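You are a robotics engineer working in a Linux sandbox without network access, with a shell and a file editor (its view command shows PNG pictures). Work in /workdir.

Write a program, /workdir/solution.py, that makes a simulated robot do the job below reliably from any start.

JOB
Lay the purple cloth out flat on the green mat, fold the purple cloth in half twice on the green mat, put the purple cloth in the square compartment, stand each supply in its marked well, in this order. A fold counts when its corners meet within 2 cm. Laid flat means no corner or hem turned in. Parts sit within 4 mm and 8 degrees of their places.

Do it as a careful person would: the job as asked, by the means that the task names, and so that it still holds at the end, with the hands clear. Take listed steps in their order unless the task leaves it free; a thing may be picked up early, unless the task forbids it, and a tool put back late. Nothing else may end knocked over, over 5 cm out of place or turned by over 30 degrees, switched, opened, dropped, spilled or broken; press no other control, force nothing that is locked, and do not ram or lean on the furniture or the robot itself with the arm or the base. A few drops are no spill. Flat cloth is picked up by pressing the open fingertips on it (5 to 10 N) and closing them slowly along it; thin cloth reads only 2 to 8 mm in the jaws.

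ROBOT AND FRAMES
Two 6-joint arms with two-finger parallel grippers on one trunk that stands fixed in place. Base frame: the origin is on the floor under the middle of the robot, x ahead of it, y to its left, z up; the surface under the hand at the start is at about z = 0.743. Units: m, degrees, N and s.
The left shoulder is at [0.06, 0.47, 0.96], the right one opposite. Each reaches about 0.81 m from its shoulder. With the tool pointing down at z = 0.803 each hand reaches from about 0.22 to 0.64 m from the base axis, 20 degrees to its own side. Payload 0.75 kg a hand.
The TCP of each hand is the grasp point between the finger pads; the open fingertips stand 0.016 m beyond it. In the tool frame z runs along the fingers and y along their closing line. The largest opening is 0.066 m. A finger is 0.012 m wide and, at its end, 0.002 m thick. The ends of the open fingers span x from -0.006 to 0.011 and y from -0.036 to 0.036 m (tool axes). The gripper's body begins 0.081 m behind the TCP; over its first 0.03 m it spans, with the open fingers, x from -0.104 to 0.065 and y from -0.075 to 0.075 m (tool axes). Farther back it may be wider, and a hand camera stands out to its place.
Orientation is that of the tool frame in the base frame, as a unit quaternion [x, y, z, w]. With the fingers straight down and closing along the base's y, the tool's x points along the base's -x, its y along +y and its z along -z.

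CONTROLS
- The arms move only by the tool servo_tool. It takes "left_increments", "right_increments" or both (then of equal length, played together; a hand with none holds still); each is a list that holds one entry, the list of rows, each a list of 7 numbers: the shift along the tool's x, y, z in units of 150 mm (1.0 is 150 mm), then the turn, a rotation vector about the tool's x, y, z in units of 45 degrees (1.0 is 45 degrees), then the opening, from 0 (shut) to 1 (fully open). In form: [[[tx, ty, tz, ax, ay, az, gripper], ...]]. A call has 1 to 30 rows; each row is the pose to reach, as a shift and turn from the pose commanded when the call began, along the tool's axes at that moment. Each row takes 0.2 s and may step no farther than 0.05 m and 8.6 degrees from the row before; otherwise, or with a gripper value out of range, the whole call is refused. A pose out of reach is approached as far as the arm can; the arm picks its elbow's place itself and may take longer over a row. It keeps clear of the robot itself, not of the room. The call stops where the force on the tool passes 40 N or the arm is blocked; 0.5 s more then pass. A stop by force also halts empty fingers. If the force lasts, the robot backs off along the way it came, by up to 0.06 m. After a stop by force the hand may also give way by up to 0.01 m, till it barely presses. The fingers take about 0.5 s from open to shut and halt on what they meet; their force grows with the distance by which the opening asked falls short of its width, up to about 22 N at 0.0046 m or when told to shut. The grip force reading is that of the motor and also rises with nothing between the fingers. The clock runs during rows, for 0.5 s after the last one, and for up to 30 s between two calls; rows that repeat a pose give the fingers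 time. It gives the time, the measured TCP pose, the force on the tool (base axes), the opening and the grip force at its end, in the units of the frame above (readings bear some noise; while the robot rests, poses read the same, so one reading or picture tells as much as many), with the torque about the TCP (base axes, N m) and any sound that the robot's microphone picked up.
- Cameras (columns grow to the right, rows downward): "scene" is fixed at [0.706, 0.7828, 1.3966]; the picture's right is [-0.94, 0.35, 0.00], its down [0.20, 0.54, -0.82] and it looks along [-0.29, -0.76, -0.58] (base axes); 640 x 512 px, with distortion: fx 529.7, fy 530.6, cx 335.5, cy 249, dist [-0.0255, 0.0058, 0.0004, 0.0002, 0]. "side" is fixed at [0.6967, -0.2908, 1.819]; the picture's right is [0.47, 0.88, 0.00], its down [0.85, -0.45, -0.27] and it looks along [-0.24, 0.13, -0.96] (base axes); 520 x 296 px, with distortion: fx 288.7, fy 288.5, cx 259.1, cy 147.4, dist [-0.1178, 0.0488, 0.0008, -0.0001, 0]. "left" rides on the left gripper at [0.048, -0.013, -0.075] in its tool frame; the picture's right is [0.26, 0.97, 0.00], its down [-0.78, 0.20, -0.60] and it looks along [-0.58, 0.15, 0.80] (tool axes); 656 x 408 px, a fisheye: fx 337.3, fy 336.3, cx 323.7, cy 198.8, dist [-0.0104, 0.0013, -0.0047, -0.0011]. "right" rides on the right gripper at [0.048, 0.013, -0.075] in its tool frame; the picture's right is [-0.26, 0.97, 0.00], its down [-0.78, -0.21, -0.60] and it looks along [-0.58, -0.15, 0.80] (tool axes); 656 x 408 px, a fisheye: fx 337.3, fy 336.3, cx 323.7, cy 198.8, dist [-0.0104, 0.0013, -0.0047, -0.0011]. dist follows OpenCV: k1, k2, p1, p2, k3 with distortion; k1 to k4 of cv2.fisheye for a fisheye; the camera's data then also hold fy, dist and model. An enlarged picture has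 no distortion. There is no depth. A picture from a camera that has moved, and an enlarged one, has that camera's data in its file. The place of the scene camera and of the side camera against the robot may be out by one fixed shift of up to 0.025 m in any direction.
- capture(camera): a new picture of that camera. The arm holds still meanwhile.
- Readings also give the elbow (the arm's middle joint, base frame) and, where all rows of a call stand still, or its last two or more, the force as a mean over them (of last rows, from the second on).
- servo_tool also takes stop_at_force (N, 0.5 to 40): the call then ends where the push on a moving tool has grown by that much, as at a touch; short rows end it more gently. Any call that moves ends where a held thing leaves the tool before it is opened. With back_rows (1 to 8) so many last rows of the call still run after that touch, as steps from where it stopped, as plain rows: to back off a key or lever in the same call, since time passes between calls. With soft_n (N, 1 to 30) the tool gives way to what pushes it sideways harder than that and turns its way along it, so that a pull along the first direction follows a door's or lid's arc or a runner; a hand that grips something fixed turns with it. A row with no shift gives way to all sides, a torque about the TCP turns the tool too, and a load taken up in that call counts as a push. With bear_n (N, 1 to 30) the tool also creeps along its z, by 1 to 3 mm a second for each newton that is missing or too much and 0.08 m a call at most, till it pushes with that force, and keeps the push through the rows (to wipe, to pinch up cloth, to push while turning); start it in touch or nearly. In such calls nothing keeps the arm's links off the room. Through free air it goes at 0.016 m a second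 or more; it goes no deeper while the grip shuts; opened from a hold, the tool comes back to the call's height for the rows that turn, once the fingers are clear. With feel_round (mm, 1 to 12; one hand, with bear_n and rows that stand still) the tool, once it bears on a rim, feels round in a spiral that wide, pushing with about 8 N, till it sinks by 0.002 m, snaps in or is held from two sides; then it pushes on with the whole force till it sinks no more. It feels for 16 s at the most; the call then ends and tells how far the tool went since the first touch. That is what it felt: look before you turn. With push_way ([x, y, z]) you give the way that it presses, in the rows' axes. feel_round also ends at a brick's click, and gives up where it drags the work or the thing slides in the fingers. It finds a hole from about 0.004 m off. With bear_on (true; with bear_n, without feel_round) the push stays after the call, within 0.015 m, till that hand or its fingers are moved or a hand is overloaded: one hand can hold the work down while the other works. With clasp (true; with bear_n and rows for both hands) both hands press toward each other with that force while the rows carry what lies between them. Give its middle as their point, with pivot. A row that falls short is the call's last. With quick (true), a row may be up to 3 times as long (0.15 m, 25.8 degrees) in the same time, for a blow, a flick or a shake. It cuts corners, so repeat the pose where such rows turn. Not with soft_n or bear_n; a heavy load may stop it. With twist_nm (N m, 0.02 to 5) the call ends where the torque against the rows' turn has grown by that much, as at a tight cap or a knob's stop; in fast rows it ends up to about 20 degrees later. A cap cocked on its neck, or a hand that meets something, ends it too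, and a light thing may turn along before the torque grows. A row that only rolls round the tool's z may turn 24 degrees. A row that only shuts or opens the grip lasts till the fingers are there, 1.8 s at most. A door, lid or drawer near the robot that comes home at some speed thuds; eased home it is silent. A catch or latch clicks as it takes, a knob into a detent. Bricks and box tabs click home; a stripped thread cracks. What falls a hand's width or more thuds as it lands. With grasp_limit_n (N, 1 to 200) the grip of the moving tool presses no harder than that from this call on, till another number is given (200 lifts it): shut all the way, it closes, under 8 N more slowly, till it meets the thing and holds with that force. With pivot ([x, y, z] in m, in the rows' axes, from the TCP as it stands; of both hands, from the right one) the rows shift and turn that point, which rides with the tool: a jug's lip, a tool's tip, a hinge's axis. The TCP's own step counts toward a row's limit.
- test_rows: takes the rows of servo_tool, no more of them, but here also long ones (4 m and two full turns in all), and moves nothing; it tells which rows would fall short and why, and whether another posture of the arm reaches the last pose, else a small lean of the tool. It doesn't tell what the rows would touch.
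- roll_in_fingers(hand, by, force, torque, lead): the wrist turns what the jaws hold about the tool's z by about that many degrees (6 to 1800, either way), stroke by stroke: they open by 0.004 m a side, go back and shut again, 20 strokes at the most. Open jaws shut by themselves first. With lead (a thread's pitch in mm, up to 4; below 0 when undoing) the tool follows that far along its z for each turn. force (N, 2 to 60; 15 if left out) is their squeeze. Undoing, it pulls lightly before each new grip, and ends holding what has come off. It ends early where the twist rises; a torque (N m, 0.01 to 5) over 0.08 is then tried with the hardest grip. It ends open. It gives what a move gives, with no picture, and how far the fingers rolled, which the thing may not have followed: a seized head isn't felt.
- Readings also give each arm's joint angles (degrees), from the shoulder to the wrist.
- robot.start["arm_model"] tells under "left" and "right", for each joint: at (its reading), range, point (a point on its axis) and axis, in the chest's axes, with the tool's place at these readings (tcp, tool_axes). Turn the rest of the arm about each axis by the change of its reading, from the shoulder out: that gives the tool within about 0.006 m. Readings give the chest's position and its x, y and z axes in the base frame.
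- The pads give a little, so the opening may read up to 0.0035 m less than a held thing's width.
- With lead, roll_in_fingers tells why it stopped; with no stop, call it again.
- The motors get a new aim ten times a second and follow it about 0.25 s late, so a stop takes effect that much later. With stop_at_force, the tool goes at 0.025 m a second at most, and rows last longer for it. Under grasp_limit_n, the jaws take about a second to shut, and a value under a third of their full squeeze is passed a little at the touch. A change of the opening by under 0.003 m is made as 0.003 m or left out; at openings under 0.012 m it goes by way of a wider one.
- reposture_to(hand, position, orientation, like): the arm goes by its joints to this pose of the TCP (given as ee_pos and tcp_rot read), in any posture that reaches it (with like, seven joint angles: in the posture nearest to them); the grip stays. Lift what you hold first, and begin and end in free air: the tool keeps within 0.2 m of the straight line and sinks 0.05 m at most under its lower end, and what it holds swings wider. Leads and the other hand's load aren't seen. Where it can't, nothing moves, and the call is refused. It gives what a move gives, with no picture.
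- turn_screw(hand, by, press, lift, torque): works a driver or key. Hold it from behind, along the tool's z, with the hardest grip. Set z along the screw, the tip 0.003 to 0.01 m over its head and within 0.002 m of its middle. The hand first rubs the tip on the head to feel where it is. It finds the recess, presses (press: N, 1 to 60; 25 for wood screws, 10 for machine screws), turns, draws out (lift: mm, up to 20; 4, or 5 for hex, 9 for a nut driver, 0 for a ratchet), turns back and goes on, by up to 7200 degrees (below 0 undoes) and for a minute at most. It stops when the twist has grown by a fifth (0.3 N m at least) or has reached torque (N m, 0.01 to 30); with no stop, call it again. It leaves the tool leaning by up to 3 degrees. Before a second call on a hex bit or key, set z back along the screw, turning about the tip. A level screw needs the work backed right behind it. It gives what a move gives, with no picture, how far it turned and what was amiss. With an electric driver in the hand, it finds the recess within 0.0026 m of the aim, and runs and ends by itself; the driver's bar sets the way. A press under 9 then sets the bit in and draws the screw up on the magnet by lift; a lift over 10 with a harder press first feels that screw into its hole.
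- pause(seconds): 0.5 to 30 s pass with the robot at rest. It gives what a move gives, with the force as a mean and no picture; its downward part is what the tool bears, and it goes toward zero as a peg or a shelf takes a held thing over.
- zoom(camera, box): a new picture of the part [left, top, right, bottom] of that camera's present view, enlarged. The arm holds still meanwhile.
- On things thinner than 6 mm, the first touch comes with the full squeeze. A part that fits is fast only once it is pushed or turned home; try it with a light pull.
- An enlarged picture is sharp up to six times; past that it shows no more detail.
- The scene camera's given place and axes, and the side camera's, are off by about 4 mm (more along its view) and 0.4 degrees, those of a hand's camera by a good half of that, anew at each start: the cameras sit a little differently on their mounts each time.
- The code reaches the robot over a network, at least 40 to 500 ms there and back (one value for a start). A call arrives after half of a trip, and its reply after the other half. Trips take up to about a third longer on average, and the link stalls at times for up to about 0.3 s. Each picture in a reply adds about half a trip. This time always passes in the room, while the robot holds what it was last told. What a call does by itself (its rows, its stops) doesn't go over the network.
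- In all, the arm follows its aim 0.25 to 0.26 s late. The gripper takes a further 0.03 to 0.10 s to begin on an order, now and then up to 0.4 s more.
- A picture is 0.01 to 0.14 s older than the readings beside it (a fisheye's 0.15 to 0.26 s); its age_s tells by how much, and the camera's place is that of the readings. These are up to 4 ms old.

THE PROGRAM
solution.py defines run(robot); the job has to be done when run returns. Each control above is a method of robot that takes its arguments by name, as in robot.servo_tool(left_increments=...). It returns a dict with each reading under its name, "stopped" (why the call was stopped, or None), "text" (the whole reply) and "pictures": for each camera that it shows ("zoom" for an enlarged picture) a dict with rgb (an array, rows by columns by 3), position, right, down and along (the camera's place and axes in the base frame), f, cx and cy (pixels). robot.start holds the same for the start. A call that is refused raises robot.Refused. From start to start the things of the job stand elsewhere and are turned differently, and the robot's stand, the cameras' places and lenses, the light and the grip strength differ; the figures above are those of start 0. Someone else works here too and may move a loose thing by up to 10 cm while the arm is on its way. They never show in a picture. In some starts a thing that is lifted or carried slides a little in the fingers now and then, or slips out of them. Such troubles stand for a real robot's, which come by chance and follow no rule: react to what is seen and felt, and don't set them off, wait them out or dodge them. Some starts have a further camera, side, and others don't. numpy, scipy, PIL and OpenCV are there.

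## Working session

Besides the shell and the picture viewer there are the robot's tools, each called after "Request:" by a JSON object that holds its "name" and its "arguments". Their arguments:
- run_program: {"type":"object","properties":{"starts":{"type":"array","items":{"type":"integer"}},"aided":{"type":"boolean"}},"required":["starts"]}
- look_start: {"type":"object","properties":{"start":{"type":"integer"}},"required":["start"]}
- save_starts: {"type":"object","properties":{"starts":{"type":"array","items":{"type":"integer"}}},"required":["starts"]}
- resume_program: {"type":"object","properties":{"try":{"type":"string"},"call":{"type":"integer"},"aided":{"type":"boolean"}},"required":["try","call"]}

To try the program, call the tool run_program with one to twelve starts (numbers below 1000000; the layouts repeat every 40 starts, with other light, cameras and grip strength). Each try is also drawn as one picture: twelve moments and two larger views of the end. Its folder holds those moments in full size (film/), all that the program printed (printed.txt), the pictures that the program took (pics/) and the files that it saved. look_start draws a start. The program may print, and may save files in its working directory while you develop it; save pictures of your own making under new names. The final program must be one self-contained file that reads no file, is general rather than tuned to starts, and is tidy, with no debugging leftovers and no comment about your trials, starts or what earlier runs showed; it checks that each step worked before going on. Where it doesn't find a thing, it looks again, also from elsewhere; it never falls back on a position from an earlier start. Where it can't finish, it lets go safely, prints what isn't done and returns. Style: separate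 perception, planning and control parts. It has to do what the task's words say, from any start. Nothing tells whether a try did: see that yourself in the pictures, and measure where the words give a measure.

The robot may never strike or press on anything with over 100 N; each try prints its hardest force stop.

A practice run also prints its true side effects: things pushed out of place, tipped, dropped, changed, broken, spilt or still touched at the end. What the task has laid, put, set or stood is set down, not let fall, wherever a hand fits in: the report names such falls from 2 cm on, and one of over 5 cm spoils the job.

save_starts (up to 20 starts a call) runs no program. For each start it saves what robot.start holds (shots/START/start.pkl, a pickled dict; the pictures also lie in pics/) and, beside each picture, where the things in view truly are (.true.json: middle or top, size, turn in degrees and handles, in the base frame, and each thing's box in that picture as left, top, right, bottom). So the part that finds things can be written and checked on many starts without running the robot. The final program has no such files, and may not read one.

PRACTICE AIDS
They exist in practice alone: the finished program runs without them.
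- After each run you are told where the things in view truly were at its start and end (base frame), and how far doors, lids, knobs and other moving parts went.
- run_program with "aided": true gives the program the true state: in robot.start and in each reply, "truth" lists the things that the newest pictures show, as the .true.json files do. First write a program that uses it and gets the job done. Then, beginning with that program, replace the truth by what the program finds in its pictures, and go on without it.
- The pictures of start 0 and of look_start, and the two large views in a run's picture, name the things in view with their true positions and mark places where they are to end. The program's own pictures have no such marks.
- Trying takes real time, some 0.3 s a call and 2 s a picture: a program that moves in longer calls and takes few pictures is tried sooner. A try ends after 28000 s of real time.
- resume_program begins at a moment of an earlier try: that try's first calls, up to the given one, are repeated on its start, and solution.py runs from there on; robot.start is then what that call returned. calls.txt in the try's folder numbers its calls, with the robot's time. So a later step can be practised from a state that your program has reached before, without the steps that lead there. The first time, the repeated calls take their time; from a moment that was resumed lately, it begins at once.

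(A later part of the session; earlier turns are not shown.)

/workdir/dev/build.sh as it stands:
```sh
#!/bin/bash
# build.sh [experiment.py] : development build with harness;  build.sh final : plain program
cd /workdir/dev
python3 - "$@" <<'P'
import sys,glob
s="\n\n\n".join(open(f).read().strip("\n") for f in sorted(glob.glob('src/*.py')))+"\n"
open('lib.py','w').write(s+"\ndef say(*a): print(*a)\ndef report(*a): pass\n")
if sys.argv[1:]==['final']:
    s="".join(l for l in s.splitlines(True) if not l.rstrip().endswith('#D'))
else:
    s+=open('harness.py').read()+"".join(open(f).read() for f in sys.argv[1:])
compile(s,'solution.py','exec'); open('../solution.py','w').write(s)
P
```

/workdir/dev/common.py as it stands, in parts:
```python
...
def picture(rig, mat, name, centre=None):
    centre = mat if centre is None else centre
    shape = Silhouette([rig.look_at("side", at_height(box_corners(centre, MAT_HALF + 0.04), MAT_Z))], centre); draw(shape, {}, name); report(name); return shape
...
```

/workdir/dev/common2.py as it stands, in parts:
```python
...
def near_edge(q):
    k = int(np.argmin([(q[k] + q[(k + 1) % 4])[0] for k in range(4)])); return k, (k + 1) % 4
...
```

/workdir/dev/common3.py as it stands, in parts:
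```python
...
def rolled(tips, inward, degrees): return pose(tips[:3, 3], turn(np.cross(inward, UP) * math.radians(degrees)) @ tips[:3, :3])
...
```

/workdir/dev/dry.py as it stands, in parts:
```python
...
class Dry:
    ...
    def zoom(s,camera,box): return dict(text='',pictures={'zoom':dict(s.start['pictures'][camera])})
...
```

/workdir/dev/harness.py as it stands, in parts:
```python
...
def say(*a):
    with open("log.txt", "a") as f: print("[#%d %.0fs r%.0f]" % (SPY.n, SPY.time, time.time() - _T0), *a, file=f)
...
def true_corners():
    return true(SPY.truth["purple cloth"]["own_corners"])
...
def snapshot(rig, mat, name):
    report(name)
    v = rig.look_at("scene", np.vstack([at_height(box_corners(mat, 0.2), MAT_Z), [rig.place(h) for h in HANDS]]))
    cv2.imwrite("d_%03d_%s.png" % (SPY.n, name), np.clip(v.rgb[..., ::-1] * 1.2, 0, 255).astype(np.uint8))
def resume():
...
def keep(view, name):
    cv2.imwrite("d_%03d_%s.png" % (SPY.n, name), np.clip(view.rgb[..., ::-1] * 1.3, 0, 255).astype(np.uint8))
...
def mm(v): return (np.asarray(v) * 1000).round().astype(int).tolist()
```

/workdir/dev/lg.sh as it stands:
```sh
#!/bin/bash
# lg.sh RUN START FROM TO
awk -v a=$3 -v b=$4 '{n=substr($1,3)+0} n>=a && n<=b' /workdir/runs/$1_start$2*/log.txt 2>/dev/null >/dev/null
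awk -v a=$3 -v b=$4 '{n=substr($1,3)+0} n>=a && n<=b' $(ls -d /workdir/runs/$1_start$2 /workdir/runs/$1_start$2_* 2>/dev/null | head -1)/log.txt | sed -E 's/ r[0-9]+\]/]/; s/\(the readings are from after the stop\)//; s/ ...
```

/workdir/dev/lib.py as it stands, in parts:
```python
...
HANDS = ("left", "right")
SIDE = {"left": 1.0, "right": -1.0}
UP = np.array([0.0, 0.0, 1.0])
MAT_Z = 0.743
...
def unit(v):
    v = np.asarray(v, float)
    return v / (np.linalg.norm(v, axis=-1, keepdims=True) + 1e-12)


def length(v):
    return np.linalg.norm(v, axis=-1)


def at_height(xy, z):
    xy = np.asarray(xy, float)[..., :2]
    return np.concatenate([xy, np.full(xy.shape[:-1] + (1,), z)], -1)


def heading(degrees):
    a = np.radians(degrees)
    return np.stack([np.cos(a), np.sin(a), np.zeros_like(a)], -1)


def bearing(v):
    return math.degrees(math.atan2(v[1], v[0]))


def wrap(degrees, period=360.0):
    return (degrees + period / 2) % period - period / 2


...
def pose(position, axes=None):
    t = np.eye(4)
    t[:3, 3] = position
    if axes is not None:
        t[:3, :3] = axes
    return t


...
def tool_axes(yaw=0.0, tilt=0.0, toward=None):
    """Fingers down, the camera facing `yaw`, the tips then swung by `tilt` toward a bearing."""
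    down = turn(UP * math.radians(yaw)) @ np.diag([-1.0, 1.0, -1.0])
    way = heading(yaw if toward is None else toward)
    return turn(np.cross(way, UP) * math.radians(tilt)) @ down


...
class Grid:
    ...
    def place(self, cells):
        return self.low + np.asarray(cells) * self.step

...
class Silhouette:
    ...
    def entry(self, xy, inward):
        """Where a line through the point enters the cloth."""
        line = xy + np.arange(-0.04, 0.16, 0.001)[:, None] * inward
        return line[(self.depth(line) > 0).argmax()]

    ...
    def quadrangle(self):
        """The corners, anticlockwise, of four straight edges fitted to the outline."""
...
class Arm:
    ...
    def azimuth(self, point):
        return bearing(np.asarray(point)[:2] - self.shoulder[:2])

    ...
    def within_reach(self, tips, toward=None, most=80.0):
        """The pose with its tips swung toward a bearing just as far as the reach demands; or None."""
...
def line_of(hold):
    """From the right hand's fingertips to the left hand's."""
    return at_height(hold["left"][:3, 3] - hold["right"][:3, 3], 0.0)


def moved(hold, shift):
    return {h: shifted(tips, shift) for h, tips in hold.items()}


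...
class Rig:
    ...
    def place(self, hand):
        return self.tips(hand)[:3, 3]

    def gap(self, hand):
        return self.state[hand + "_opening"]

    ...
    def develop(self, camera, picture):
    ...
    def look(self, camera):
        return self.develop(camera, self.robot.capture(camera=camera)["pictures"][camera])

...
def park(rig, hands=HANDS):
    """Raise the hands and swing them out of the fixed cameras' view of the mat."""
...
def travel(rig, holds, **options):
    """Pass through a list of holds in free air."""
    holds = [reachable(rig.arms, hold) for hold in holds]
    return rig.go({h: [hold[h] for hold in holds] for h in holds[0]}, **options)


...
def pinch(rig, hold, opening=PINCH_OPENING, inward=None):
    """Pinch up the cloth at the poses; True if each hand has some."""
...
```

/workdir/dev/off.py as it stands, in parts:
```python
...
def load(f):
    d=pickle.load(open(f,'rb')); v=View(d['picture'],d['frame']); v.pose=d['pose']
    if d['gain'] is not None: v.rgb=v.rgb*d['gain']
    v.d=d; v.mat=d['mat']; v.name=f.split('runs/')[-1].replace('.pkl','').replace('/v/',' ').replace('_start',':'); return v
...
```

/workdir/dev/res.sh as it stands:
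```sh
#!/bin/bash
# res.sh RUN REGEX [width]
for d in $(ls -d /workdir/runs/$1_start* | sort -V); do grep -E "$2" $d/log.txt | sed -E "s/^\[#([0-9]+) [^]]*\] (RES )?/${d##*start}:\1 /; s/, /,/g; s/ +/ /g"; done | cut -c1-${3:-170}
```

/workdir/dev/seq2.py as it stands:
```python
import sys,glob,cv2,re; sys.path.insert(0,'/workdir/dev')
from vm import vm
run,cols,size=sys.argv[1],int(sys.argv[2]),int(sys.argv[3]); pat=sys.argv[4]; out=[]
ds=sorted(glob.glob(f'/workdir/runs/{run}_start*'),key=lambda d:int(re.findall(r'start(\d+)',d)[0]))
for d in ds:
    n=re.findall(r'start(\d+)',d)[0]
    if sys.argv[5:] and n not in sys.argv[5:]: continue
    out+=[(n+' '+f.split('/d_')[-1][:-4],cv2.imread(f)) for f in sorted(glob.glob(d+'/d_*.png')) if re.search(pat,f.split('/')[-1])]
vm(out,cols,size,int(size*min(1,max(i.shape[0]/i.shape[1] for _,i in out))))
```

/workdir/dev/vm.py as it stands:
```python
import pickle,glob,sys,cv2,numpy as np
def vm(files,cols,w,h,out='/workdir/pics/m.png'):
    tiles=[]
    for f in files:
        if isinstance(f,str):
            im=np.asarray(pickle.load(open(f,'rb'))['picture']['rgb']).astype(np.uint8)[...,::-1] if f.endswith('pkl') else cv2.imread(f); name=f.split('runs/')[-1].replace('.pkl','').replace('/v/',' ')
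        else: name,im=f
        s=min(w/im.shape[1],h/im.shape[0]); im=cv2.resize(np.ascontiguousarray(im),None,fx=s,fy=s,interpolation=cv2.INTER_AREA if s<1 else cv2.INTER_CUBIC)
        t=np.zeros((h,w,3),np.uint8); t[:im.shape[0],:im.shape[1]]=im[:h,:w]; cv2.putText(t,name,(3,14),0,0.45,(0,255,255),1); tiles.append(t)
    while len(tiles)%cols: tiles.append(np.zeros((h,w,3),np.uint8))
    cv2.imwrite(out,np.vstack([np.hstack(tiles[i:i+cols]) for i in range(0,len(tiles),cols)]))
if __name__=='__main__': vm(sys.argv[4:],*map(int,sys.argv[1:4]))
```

View /workdir/pics/m.png

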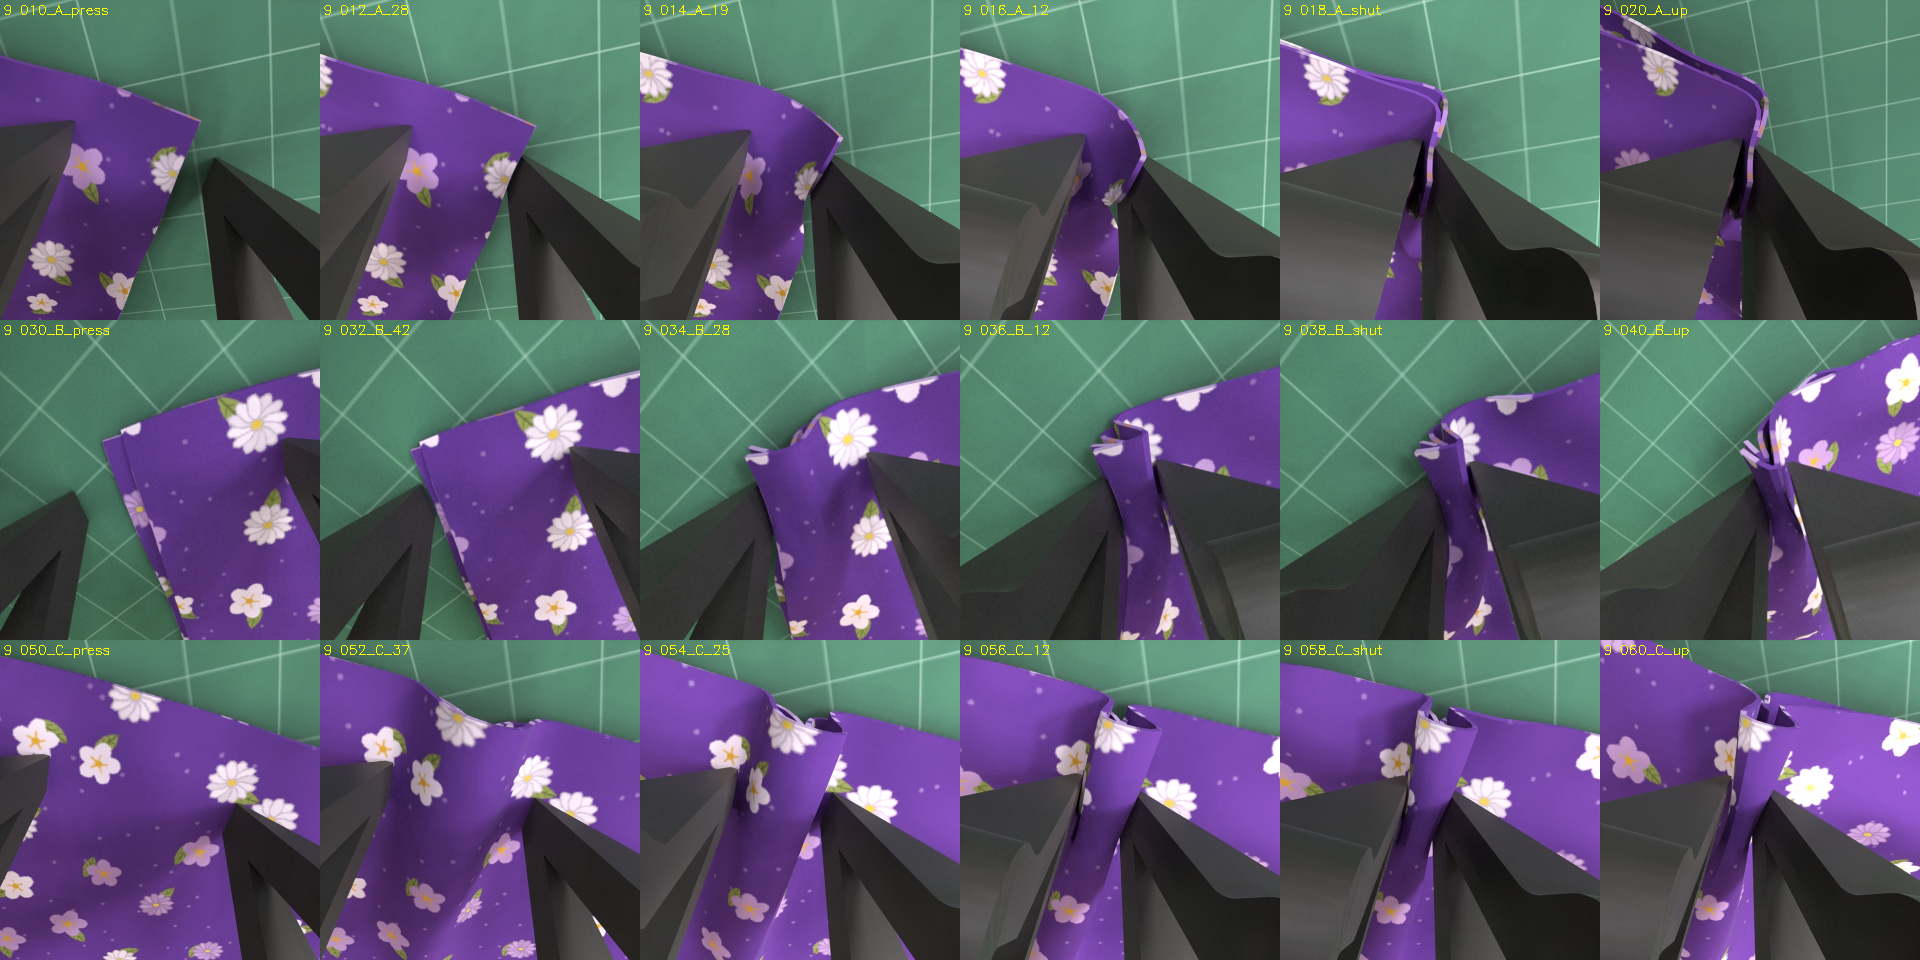

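```bash
cd /workdir/dev; ./res.sh 015 "RES fold1" 130; ./res.sh 014 "RES fold1" 130;  for r in 010 011 012 013; do echo $r; ./res.sh $r "fold1|F1" 130 | head -12; done
```

```text
8:125 fold1 10 [12,14,5] [-20,-12,6] z [1,6,10,4] sides [164,336,169,348] cf [18,4,1,12] off [-10,1]
8:270 fold1 2 [2,-1,0] [-29,13,4] z [-1,-1,1,5] sides [164,336,162,337] cf [13,2,1,3] off [-5,2]
8:474 fold1 10 [3,4,1] [-29,18,2] z [-5,-4,1,3] sides [166,338,158,340] cf [15,2,1,3] off [-4,0]
9:103 fold1 2 [-1,5,2] [-3,7,3] z [1,3,5,8] sides [167,337,166,342] cf [5,1,1,3] off [-5,2]
9:255 fold1 13 [-17,-11,7] [-5,-9,7] z [10,3,13,6] sides [166,336,163,345] cf [5,2,1,14] off [-7,0]
9:394 fold1 2 [5,-2,2] [20,-4,5] z [4,2,15,10] sides [167,339,165,339] cf [3,2,1,2] off [-8,-1]
10:105 fold1 13 [-13,-1,2] [-7,3,4] z [6,4,1,5] sides [162,335,170,338] cf [4,4,1,2] off [-10,2]
10:214 fold1 2 [1,-4,8] [-6,-9,10] z [9,1,11,1] sides [168,339,168,340] cf [3,2,1,6] off [-8,1]
10:489 fold1 13 [-22,-7,9] [-2,-8,13] z [12,3,17,4] sides [165,334,164,339] cf [11,3,4,3] off [-1,2]
11:359 fold1 2 [4,12,12] [-27,20,2] z [3,15,6,8] sides [168,339,166,337] cf [4,3,1,1] off [-7,2]
12:98 fold1 13 [-2,-9,1] [-19,-10,10] z [2,1,11,1] sides [168,335,168,343] cf [5,1,1,8] off [-3,3]
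12:220 fold1 2 [3,-7,0] [-12,3,5] z [8,8,2,7] sides [165,333,168,340] cf [6,1,1,4] off [-2,3]
12:371 fold1 13 [10,7,15] [-3,7,3] z [1,16,2,5] sides [169,337,168,335] cf [4,3,2,1] off [-8,0]
14:271 fold1 10 [-1,4,17] [-26,15,1] z [1,18,1,2] sides [165,335,164,338] cf [3,1,1,3] off [-7,0]
14:467 fold1 2 [-3,-12,8] [4,-19,23] z [9,1,25,2] sides [167,336,165,340] cf [3,1,3,2] off [-10,-2]
15:541 fold1 13 [16,22,1] [-3,-6,1] z [11,12,2,1] sides [168,334,160,338] cf [3,1,3,10] off [-8,-5]
16:130 fold1 10 [-2,1,1] [-8,1,6] z [1,2,1,7] sides [169,341,165,338] cf [2,1,4,2] off [-8,-2]
16:275 fold1 2 [5,1,2] [-25,4,1] z [1,3,15,16] sides [170,342,169,335] cf [6,2,2,5] off [-6,0]
16:427 fold1 10 [-3,-7,3] [-13,-18,8] z [4,1,12,4] sides [167,337,166,350] cf [5,1,1,15] off [-6,0]
17:100 fold1 2 [0,11,5] [-8,-13,10] z [1,6,14,4] sides [167,333,164,349] cf [5,2,1,13] off [-4,2]
17:275 fold1 13 [-24,7,3] [24,-14,2] z [4,7,13,11] sides [175,337,166,338] cf [6,2,2,5] off [-8,-1]
17:497 fold1 2 [-7,-10,3] [22,9,2] z [4,1,14,16] sides [155,337,158,339] cf [3,2,1,6] off [-9,-1]
18:289 fold1 13 [5,-10,7] [-4,35,6] z [13,6,1,7] sides [167,338,168,346] cf [12,6,5,20] off [-3,3]
18:552 fold1 2 [-14,-21,0] [-4,-4,2] z [1,1,8,6] sides [168,338,168,340] cf [9,3,2,5] off [-5,1]
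19:97 fold1 2 [-26,2,10] [-10,7,3] z [1,11,7,10] sides [163,337,168,337] cf [2,2,2,2] off [-5,2]
19:253 fold1 10 [-15,-8,1] [10,6,8] z [4,3,6,14] sides [167,338,159,337] cf [3,3,3,3] off [-4,-1]
19:404 fold1 2 [1,-2,2] [-2,-9,15] z [8,6,18,3] sides [165,336,164,337] cf [2,1,4,5] off [-7,-2]
0:186 fold1 [-2,-6,3] [-5,-1,0] z [8,5,1,1] sides [165,339,165,340] cf [3,2,3,4]
3:246 fold1 [-1,0,2] [2,-11,22] z [3,1,23,1] sides [169,338,167,338] cf [6,1,4,8]
8:257 fold1 [0,-2,2] [-3,-3,11] z [11,9,19,8] sides [167,338,159,343] cf [4,3,1,4]
9:214 fold1 [-3,-5,2] [-2,-5,1] z [3,1,3,2] sides [167,338,168,343] cf [4,3,2,5]
10:124 fold1 [-1,-2,6] [0,-3,2] z [10,4,7,5] sides [166,340,168,339] cf [3,2,1,6]
010
0:154 F1_hang open 0.08 corners(mm,mat) [[85,-228,29],[87,86,47],[73,117,24],[76,-216,16]]
0:159 F1_t0 open 0.52 corners(mm,mat) [[-35,-230,11],[-49,89,13],[-25,117,4],[-23,-217,11]]
0:159 CHECKPOINT fold1
0:159 fold1 [-12,-13,0] [-24,-28,9]
1:124 F1_hang open 0.13 corners(mm,mat) [[171,-166,8],[182,-161,27],[198,155,26],[138,143,35]]
1:129 F1_t25 open 0.5 corners(mm,mat) [[71,-169,14],[61,-160,20],[80,158,12],[74,158,1]]
1:129 CHECKPOINT fold1
1:129 fold1 [10,-9,-6] [6,0,11]
2:158 F1_hang open 0.08 corners(mm,mat) [[193,149,22],[176,136,27],[192,-184,26],[205,-180,23]]
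2:163 F1_t0 open 0.51 corners(mm,mat) [[72,162,14],[62,148,9],[88,-173,10],[91,-170,17]]
2:163 CHECKPOINT fold1
2:163 fold1 [-3,-3,-7] [-10,-14,-5]
011
012
013
0:235 F1 hang [-92,235,35] [[-122,-300,-5],[-146,-304,-11],[-6,-16,-18]]
0:236 F1 laid [-40,216,1] [[-130,-299,0],[-163,-302,0],[-38,0,0]]
0:237 F1 free [-40,215,1] [[-130,-299,0],[-162,-301,0],[-37,0,0]]
0:239 F1 open 0.52 corners(mm,mat) [[-40,215,1],[-170,-84,1],[-202,-86,1],[-77,215,1]]
0:239 fold1 [-28,-15,0] [-34,-16,0] z [1,1,1,1] sides [163,337,180,344] cf [3,2,3,17]
0:239 CHECKPOINT fold1_1
2:92 F1 hang [5,227,16] [[4,-19,23],[-153,-306,55],[-139,-272,-7]]
2:93 F1 laid [35,233,1] [[20,-50,0],[-108,-346,0],[-150,-284,0]]
2:94 F1 free [35,235,0] [[21,-52,1],[-109,-347,1],[-150,-286,1]]
2:96 F1 open 0.57 corners(mm,mat) [[35,235,0],[56,183,1],[-74,-112,1],[-115,-51,1]]
2:96 fold1 [63,-38,0] [41,-38,1] z [1,1,1,0] sides [208,353,177,318] cf [21,18,2,6]
2:96 CHECKPOINT fold1_0
```

```bash
cd /workdir/dev; python3 seq2.py 015 7 280 "_F1.png"; python3 - <<'E'
import pickle,glob,numpy as np
np.set_printoptions(suppress=True,precision=2)
for f in sorted(glob.glob('/workdir/shots/*/start.pkl'),key=lambda f:int(f.split('/')[-2])):
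    s=pickle.load(open(f,'rb')); print(f.split('/')[-2],np.array(s['pictures']['scene']['position']),np.array(s['pictures']['side']['position']),end=' | ')
print(); print(s['arm_model']['left']['range'])
E
```

```text
0 [0.71 0.78 1.4 ] [ 0.7  -0.29  1.82] | 1 [ 0.71 -0.79  1.4 ] [ 0.64 -0.2   1.82] | 2 [ 0.77 -0.49  1.66] [ 0.2  -0.1   1.86] | 3 [ 0.82 -0.51  1.63] [0.68 0.16 1.81] | 4 [0.49 0.57 1.67] [ 0.56 -0.18  1.86] | 5 [ 0.64 -0.67  1.56] [ 0.23 -0.27  1.85] | 6 [-0.16  0.29  1.69] [ 0.66 -0.    1.85] | 7 [0.62 0.77 1.42] [ 0.58 -0.16  1.85] | 8 [ 0.9  -0.66  1.49] [ 0.61 -0.24  1.83] | 9 [0.82 0.49 1.56] [ 0.43 -0.12  1.88] | 10 [0.77 0.79 1.94] [ 0.34 -0.15  1.91] | 11 [ 0.81 -0.55  1.63] [ 0.09 -0.19  1.82] | 12 [ 0.84 -0.42  1.68] [ 0.26 -0.07  1.9 ] | 13 [ 0.8  -0.63  1.59] [0.71 0.02 1.86] | 14 [ 0.75 -0.58  1.61] [0.67 0.05 1.82] | 15 [0.87 0.54 1.57] [ 0.56 -0.19  1.86] | 16 [ 0.73 -0.79  1.39] [0.66 0.26 1.82] | 17 [ 0.82 -0.73  1.4 ] [ 0.66 -0.26  1.81] | 18 [ 0.8  -0.74  1.4 ] [ 0.45 -0.29  2.22] | 19 [0.44 0.84 1.39] [ 0.62 -0.06  1.86] | 41 [-0.29  0.44  1.43] [ 0.81 -0.2   2.14] | 82 [0.81 0.8  1.84] [ 0.72 -0.24  2.17] | 123 [ 0.67 -0.81  1.4 ] [ 0.22 -0.06  1.87] | 164 [ 0.77 -0.74  1.47] [ 0.48 -0.15  1.87] | 205 [-0.34  0.31  1.52] [ 0.78 -0.19  2.14] | 1006 [0.79 0.58 1.57] [ 0.67 -0.22  1.83] | 2007 [0.47 0.78 1.45] [ 0.3  -0.22  1.86] | 40008 [ 0.89 -0.66  1.98] [0.64 0.17 1.82] | 400009 [ 0.82 -0.52  1.6 ] [0.71 0.02 1.81] | 800010 [ 0.81 -0.66  1.51] [0.78 0.06 2.2 ] | 
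[[-175.0, 175.0], [-104.0, 70.0], [0.0, 0.0], [2.0, 178.0], [-175.0, 175.0], [-105.0, 126.0], [-175.0, 175.0]]
```

View /workdir/pics/m.png

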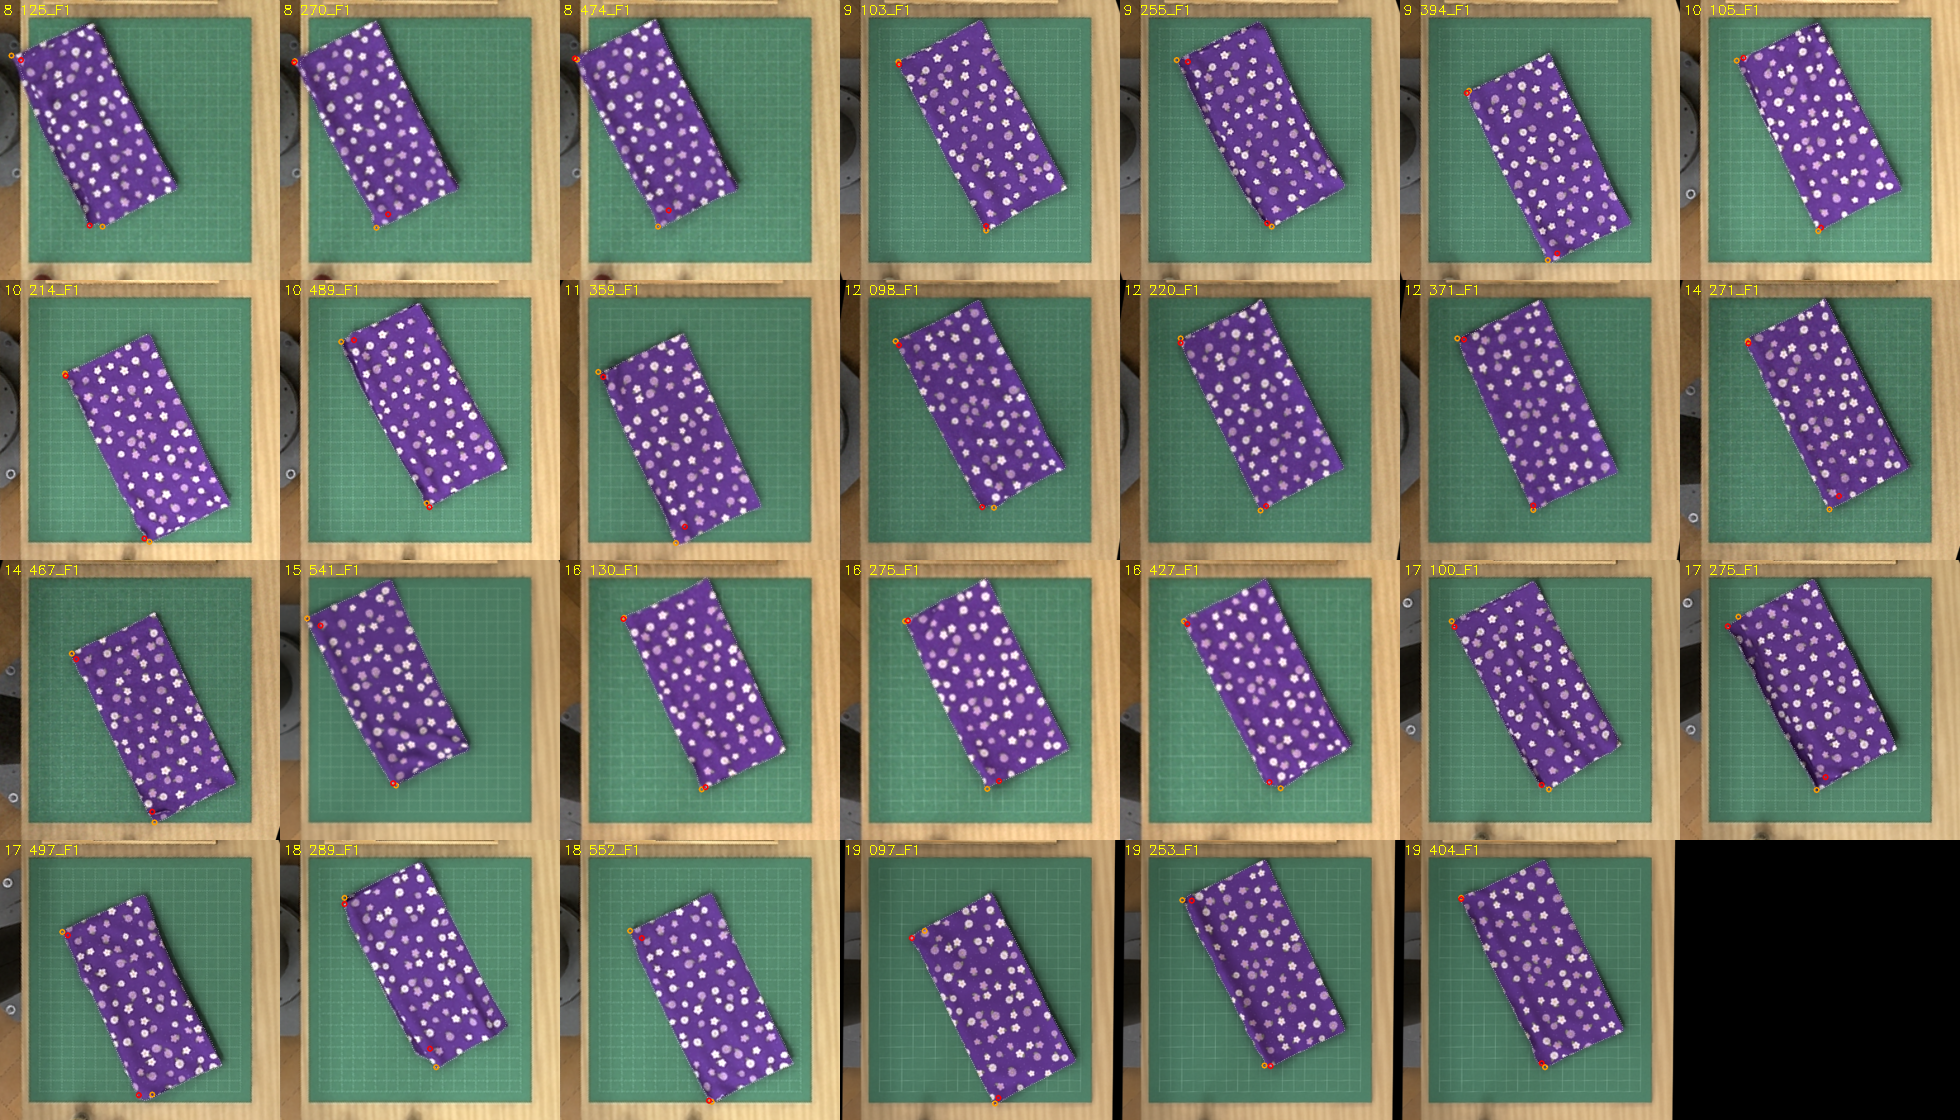

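```bash
cd /workdir/dev; ./lg.sh 015 9 80 92; cat > common4.py <<'E'
def between(rig, h, name):
    cx = 328 + (10 if h == "left" else -18)
    keep(rig.develop(h, rig.robot.zoom(camera=h, box=[cx - 130, 30, cx + 130, 220])["pictures"]["zoom"]), name)
def P3(p, z=0.0): return at_height(p, MAT_Z + z)
def oriented(arm, point, yaw, tilt=0.0):
    """level pose with that yaw, tilted sideways as reach demands"""
    out = arm.azimuth(point); toward = out + wrap(yaw - out, 180.0)
    return arm.within_reach(pose(point, tool_axes(yaw, tilt, toward)), toward, 44 - tilt)
E
cat > e11.py <<'E'
def experiment(robot):
    rig, mat = resume(); shape = picture(rig, mat, "flat"); q = shape.quadrangle(); q = np.roll(q, -near_edge(q)[0], 0)
    e = at_height(unit(q[1] - q[0]), 0); d = np.cross(UP, e); bite, opening = 0.026, 0.036; insets = {"left": 0.016, "right": 0.032}
    hold = {h: rolled(oriented(rig.arms[h], P3(shape.entry(c + SIDE[h] * insets[h] * e[:2], d[:2])) + d * (bite - opening / 2), bearing(e * SIDE[h])), d, 2) for h, c in zip(HANDS, q)}
    cs = true_corners(); ks = [int(length(cs[:, :2] - c).argmin()) for c in q]
    def state(tag, film=False):
        cs = true_corners()[ks]; B = np.array([d, e, UP]); say("RES", tag, "L", mm(B @ (cs[0] - cs[3])), "R", mm(B @ (cs[1] - cs[2])), "lying", mm(cs[[3, 2]] - mat), "tip", [mm(B @ (rig.place(h) - P3(cs[k]))) for h, k in zip(HANDS, (3, 2))], [rig.gap(h) for h in HANDS])
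        if film:
            for h in HANDS: between(rig, h, h[0] + "_" + tag)
    pinch(rig, hold, opening, {h: d for h in HANDS}); hold = moved(hold, d * opening / 2); state("pinched", True)
    w = length(line_of(hold)); d = heading(-12); e = np.cross(d, UP)
    def posed(mid): return {h: pose(mid - SIDE[h] * e * w / 2, tool_axes(bearing(e * SIDE[h]))) for h in HANDS}
    hem = np.array([0.50, mat[1] + 0.02, MAT_Z])
    travel(rig, [moved(hold, UP * 0.06 + d * 0.01), posed(hem - d * 0.215 + UP * 0.16)], pace=0.025); state("dragged")
    travel(rig, [posed(hem - d * 0.16 + UP * 0.13)], pace=0.025); state("top"); snapshot(rig, mat, "top")
    for h in HANDS: keep(rig.look(h), "topview_" + h)
    def goal():
        cs = true_corners()[ks]; e = unit(at_height(cs[2] - cs[3], 0)); d = np.cross(UP, e)
        return {h: pose(P3(cs[k]) + SIDE[h] * insets[h] * e - d * bite, tool_axes(bearing(e * SIDE[h]))) for h, k in zip(HANDS, (3, 2))}, d, e
    g, d, e = goal(); travel(rig, [moved(g, UP * 0.05 - d * 0.04)], pace=0.025); state("near")
    for h in HANDS: keep(rig.look(h), "nearview_" + h)
    g, d, e = goal(); travel(rig, [moved(g, UP * 0.018 - d * 0.006), moved(g, UP * 0.007)], pace=0.02, rest=True); state("laid", True)
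    o = 0.03
    for tag, s in (("open", 0), ("w1", 0.008), ("w2", 0.016), ("w3", 0.03)):
        travel(rig, [moved(g, UP * 0.007 + d * (o / 2 + s))], opening=o, pace=0.006); state(tag, True)
    park(rig); state("free"); picture(rig, mat, "F1")
E
./build.sh common.py common2.py common3.py common4.py e11.py
```

```text
[#81 146s] 3 after hem: area 1.01 open 0.96  [[241, -152, -1], [-90, -135, 1], [-77, 193, 5], [246, 177, -1]]
[#81 146s] RES open 3
[#81 146s] RES opened cf [1, 5, 1, 5] ef [4, 2, 3, 3] z [5, 1, -1, -1] sides [331, 325, 339, 327] true [328, 331, 329, 323] 0.96 [78, 19]
[#84 153s] touch {'l': [0.9, -0.7, 1.4], 'r': [0.5, 0.8, 1.1]} [array([ 2.2, -1.4,  4.6]), array([-1.6, -0.3, 15.9])]
[#86 154s]   force {'l': [0.8, -0.6, 1.2], 'r': [0.3, 0.8, 1.2]} [array([-1. ,  1.1,  7.7]), array([-1.5, -2.1,  8.6])] level [-0.2, 0.4]
[#87 156s] slid [[6.3, -3.1, 9.7], [6.0, 2.9, 9.7]]
[#89 160s] iron-1 open 0.99  [[198, -159, 2], [-136, -154, 1], [-134, 182, 2], [195, 171, 1]]
[#89 160s] RES iron-1 cf [3, 4, 2, 2] ef [2, 2, 3, 3] z [2, 1, 2, 1] sides [337, 334, 335, 329] true [336, 334, 330, 329] 0.99 [29, 9]
```

Request:
{"name": "resume_program", "arguments": {"try": "015_start9", "call": 89, "aided": true}}

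```text
start 9: the program ran to its end; ended at 200 s after 37 calls; force stops 0; side effects: none; picture: runs/017_start9/film.png
truly, at the start (base frame, m): purple cloth middle [0.543, 0.315, 0.764], its own corners [[0.48, 0.409, 0.741], [0.48, 0.29, 0.741], [0.474, 0.235, 0.743], [0.617, 0.385, 0.747]], 20% lying open; green mat top [0.425, -0.04, 0.743], turned -90.0 degrees; square compartment top [0.452, -0.395, 0.745], turned -90.0 degrees; small foam ball middle [0.387, 0.381, 0.762], turned -85.0 degrees; small glue pot middle [0.262, 0.223, 0.761], turned 122.0 degrees; blue pin tube middle [0.279, 0.403, 0.764], turned -134.0 degrees; red ribbon roll middle [0.391, 0.236, 0.755], turned 4.0 degrees; gold thread bobbin middle [0.299, 0.287, 0.76], turned -27.0 degrees
truly, at the end (base frame, m): purple cloth middle [0.419, -0.034, 0.746], its own corners [[0.483, -0.213, 0.744], [0.456, -0.196, 0.764], [0.517, 0.115, 0.752], [0.53, 0.115, 0.744]], 51% lying open; green mat top [0.425, -0.04, 0.743], turned -90.0 degrees; square compartment top [0.452, -0.395, 0.745], turned -90.0 degrees; small foam ball middle [0.387, 0.381, 0.762], turned -85.0 degrees; small glue pot middle [0.262, 0.223, 0.761], turned 122.0 degrees; blue pin tube middle [0.279, 0.403, 0.764], turned -134.0 degrees; red ribbon roll middle [0.391, 0.236, 0.755], turned 4.0 degrees; gold thread bobbin middle [0.299, 0.287, 0.76], turned -27.0 degrees; wooden kit case middle [0.41, -0.395, 0.752], turned -90.0 degrees
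```

```bash
cd /workdir/dev; cat ../runs/017_start9/log.txt | cut -c1-200; python3 seq2.py 017 6 320 "."
```

```text
[#0 160s r546] RESUME /workdir/runs/015_start9/log.pkl
[#2 162s r549] CHECKPOINT resumed
[#3 162s r550] flat open 0.99 corners(mm, mat) [[198, -159, 2], [-136, -154, 1], [-134, 182, 2], [195, 171, 1]]
[#7 169s r564] touch {'l': [-0.1, 0.4, 1.7], 'r': [-0.9, -1.1, 0.2]} [array([ 0.4, -0.9,  2.8]), array([0.3, 0.9, 4.6])]
[#8 170s r568]   force {'l': [-0.1, 0.3, 0.6], 'r': [-0.7, -1.0, 0.1]} [array([ 1.5, -1. ,  9. ]), array([ 0.2,  0.3, 10.3])] level [2.4, -2.3]
[#9 172s r579]   gathered [([318, 140, 744], array([-4.7,  3.5,  5.2]), 0.0102), ([316, -151, 744], array([-5.4, -2.6,  8.3]), 0.0096)]
[#10 179s r616] pinched [(0.0019, -91, 2), (0.0022, 89, 2)]
[#10 179s r616] RES pinched L [-307, -9, 25] R [-320, -9, 11] lying [[191, 171, 1], [194, -160, 2]] tip [[-307, 3, 13], [-312, -28, 13]] [0.0019, 0.0022]
[#13 182s r633] RES dragged L [-225, -14, 173] R [-235, -21, 156] lying [[108, 156, 1], [43, -164, 2]] tip [[-225, -2, 162], [-229, -41, 159]] [0.0019, 0.0022]
[#14 183s r640] RES top L [-171, -15, 145] R [-181, -22, 128] lying [[108, 156, 1], [42, -164, 2]] tip [[-171, -3, 133], [-173, -41, 131]] [0.0019, 0.0022]
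[#14 183s r640] top open 0.57 corners(mm, mat) [[42, -164, 2], [-131, -105, 130], [-56, 206, 146], [108, 156, 1]]
[#18 186s r659] RES near L [-64, 4, 64] R [-81, -17, 45] lying [[106, 156, 1], [46, -168, 4]] tip [[-65, 15, 53], [-71, -34, 49]] [0.0019, 0.0022]
[#21 188s r674] RES laid L [-24, 2, 22] R [-49, -21, 8] lying [[104, 155, 1], [57, -173, 4]] tip [[-25, 14, 11], [-37, -34, 7]] [0.0019, 0.0022]
[#24 190s r687] RES open L [-12, 2, 9] R [-41, -20, 21] lying [[104, 155, 1], [58, -173, 1]] tip [[-9, 14, 6], [-24, -35, 7]] [0.0301, 0.0301]
[#27 192s r699] RES w1 L [-14, 2, 6] R [-33, -14, 22] lying [[107, 154, 1], [58, -173, 1]] tip [[-5, 13, 7], [-16, -35, 8]] [0.0301, 0.0301]
[#30 193s r712] RES w2 L [-13, 2, 8] R [-22, -6, 12] lying [[105, 155, 1], [58, -173, 1]] tip [[10, 16, 11], [-8, -35, 6]] [0.0301, 0.0301]
[#33 195s r725] RES w3 L [-13, 2, 8] R [-30, -12, 20] lying [[105, 155, 1], [58, -173, 1]] tip [[22, 15, 8], [7, -35, 7]] [0.0301, 0.0301]
[#36 200s r736] RES free L [-13, 2, 8] R [-30, -12, 20] lying [[105, 155, 1], [58, -173, 1]] tip [[-248, -345, 263], [-74, 331, 260]] [0.0301, 0.0301]
[#37 200s r739] F1 open 0.51 corners(mm, mat) [[58, -173, 1], [31, -156, 21], [92, 155, 9], [105, 155, 1]]
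[#37 200s r739] END
```

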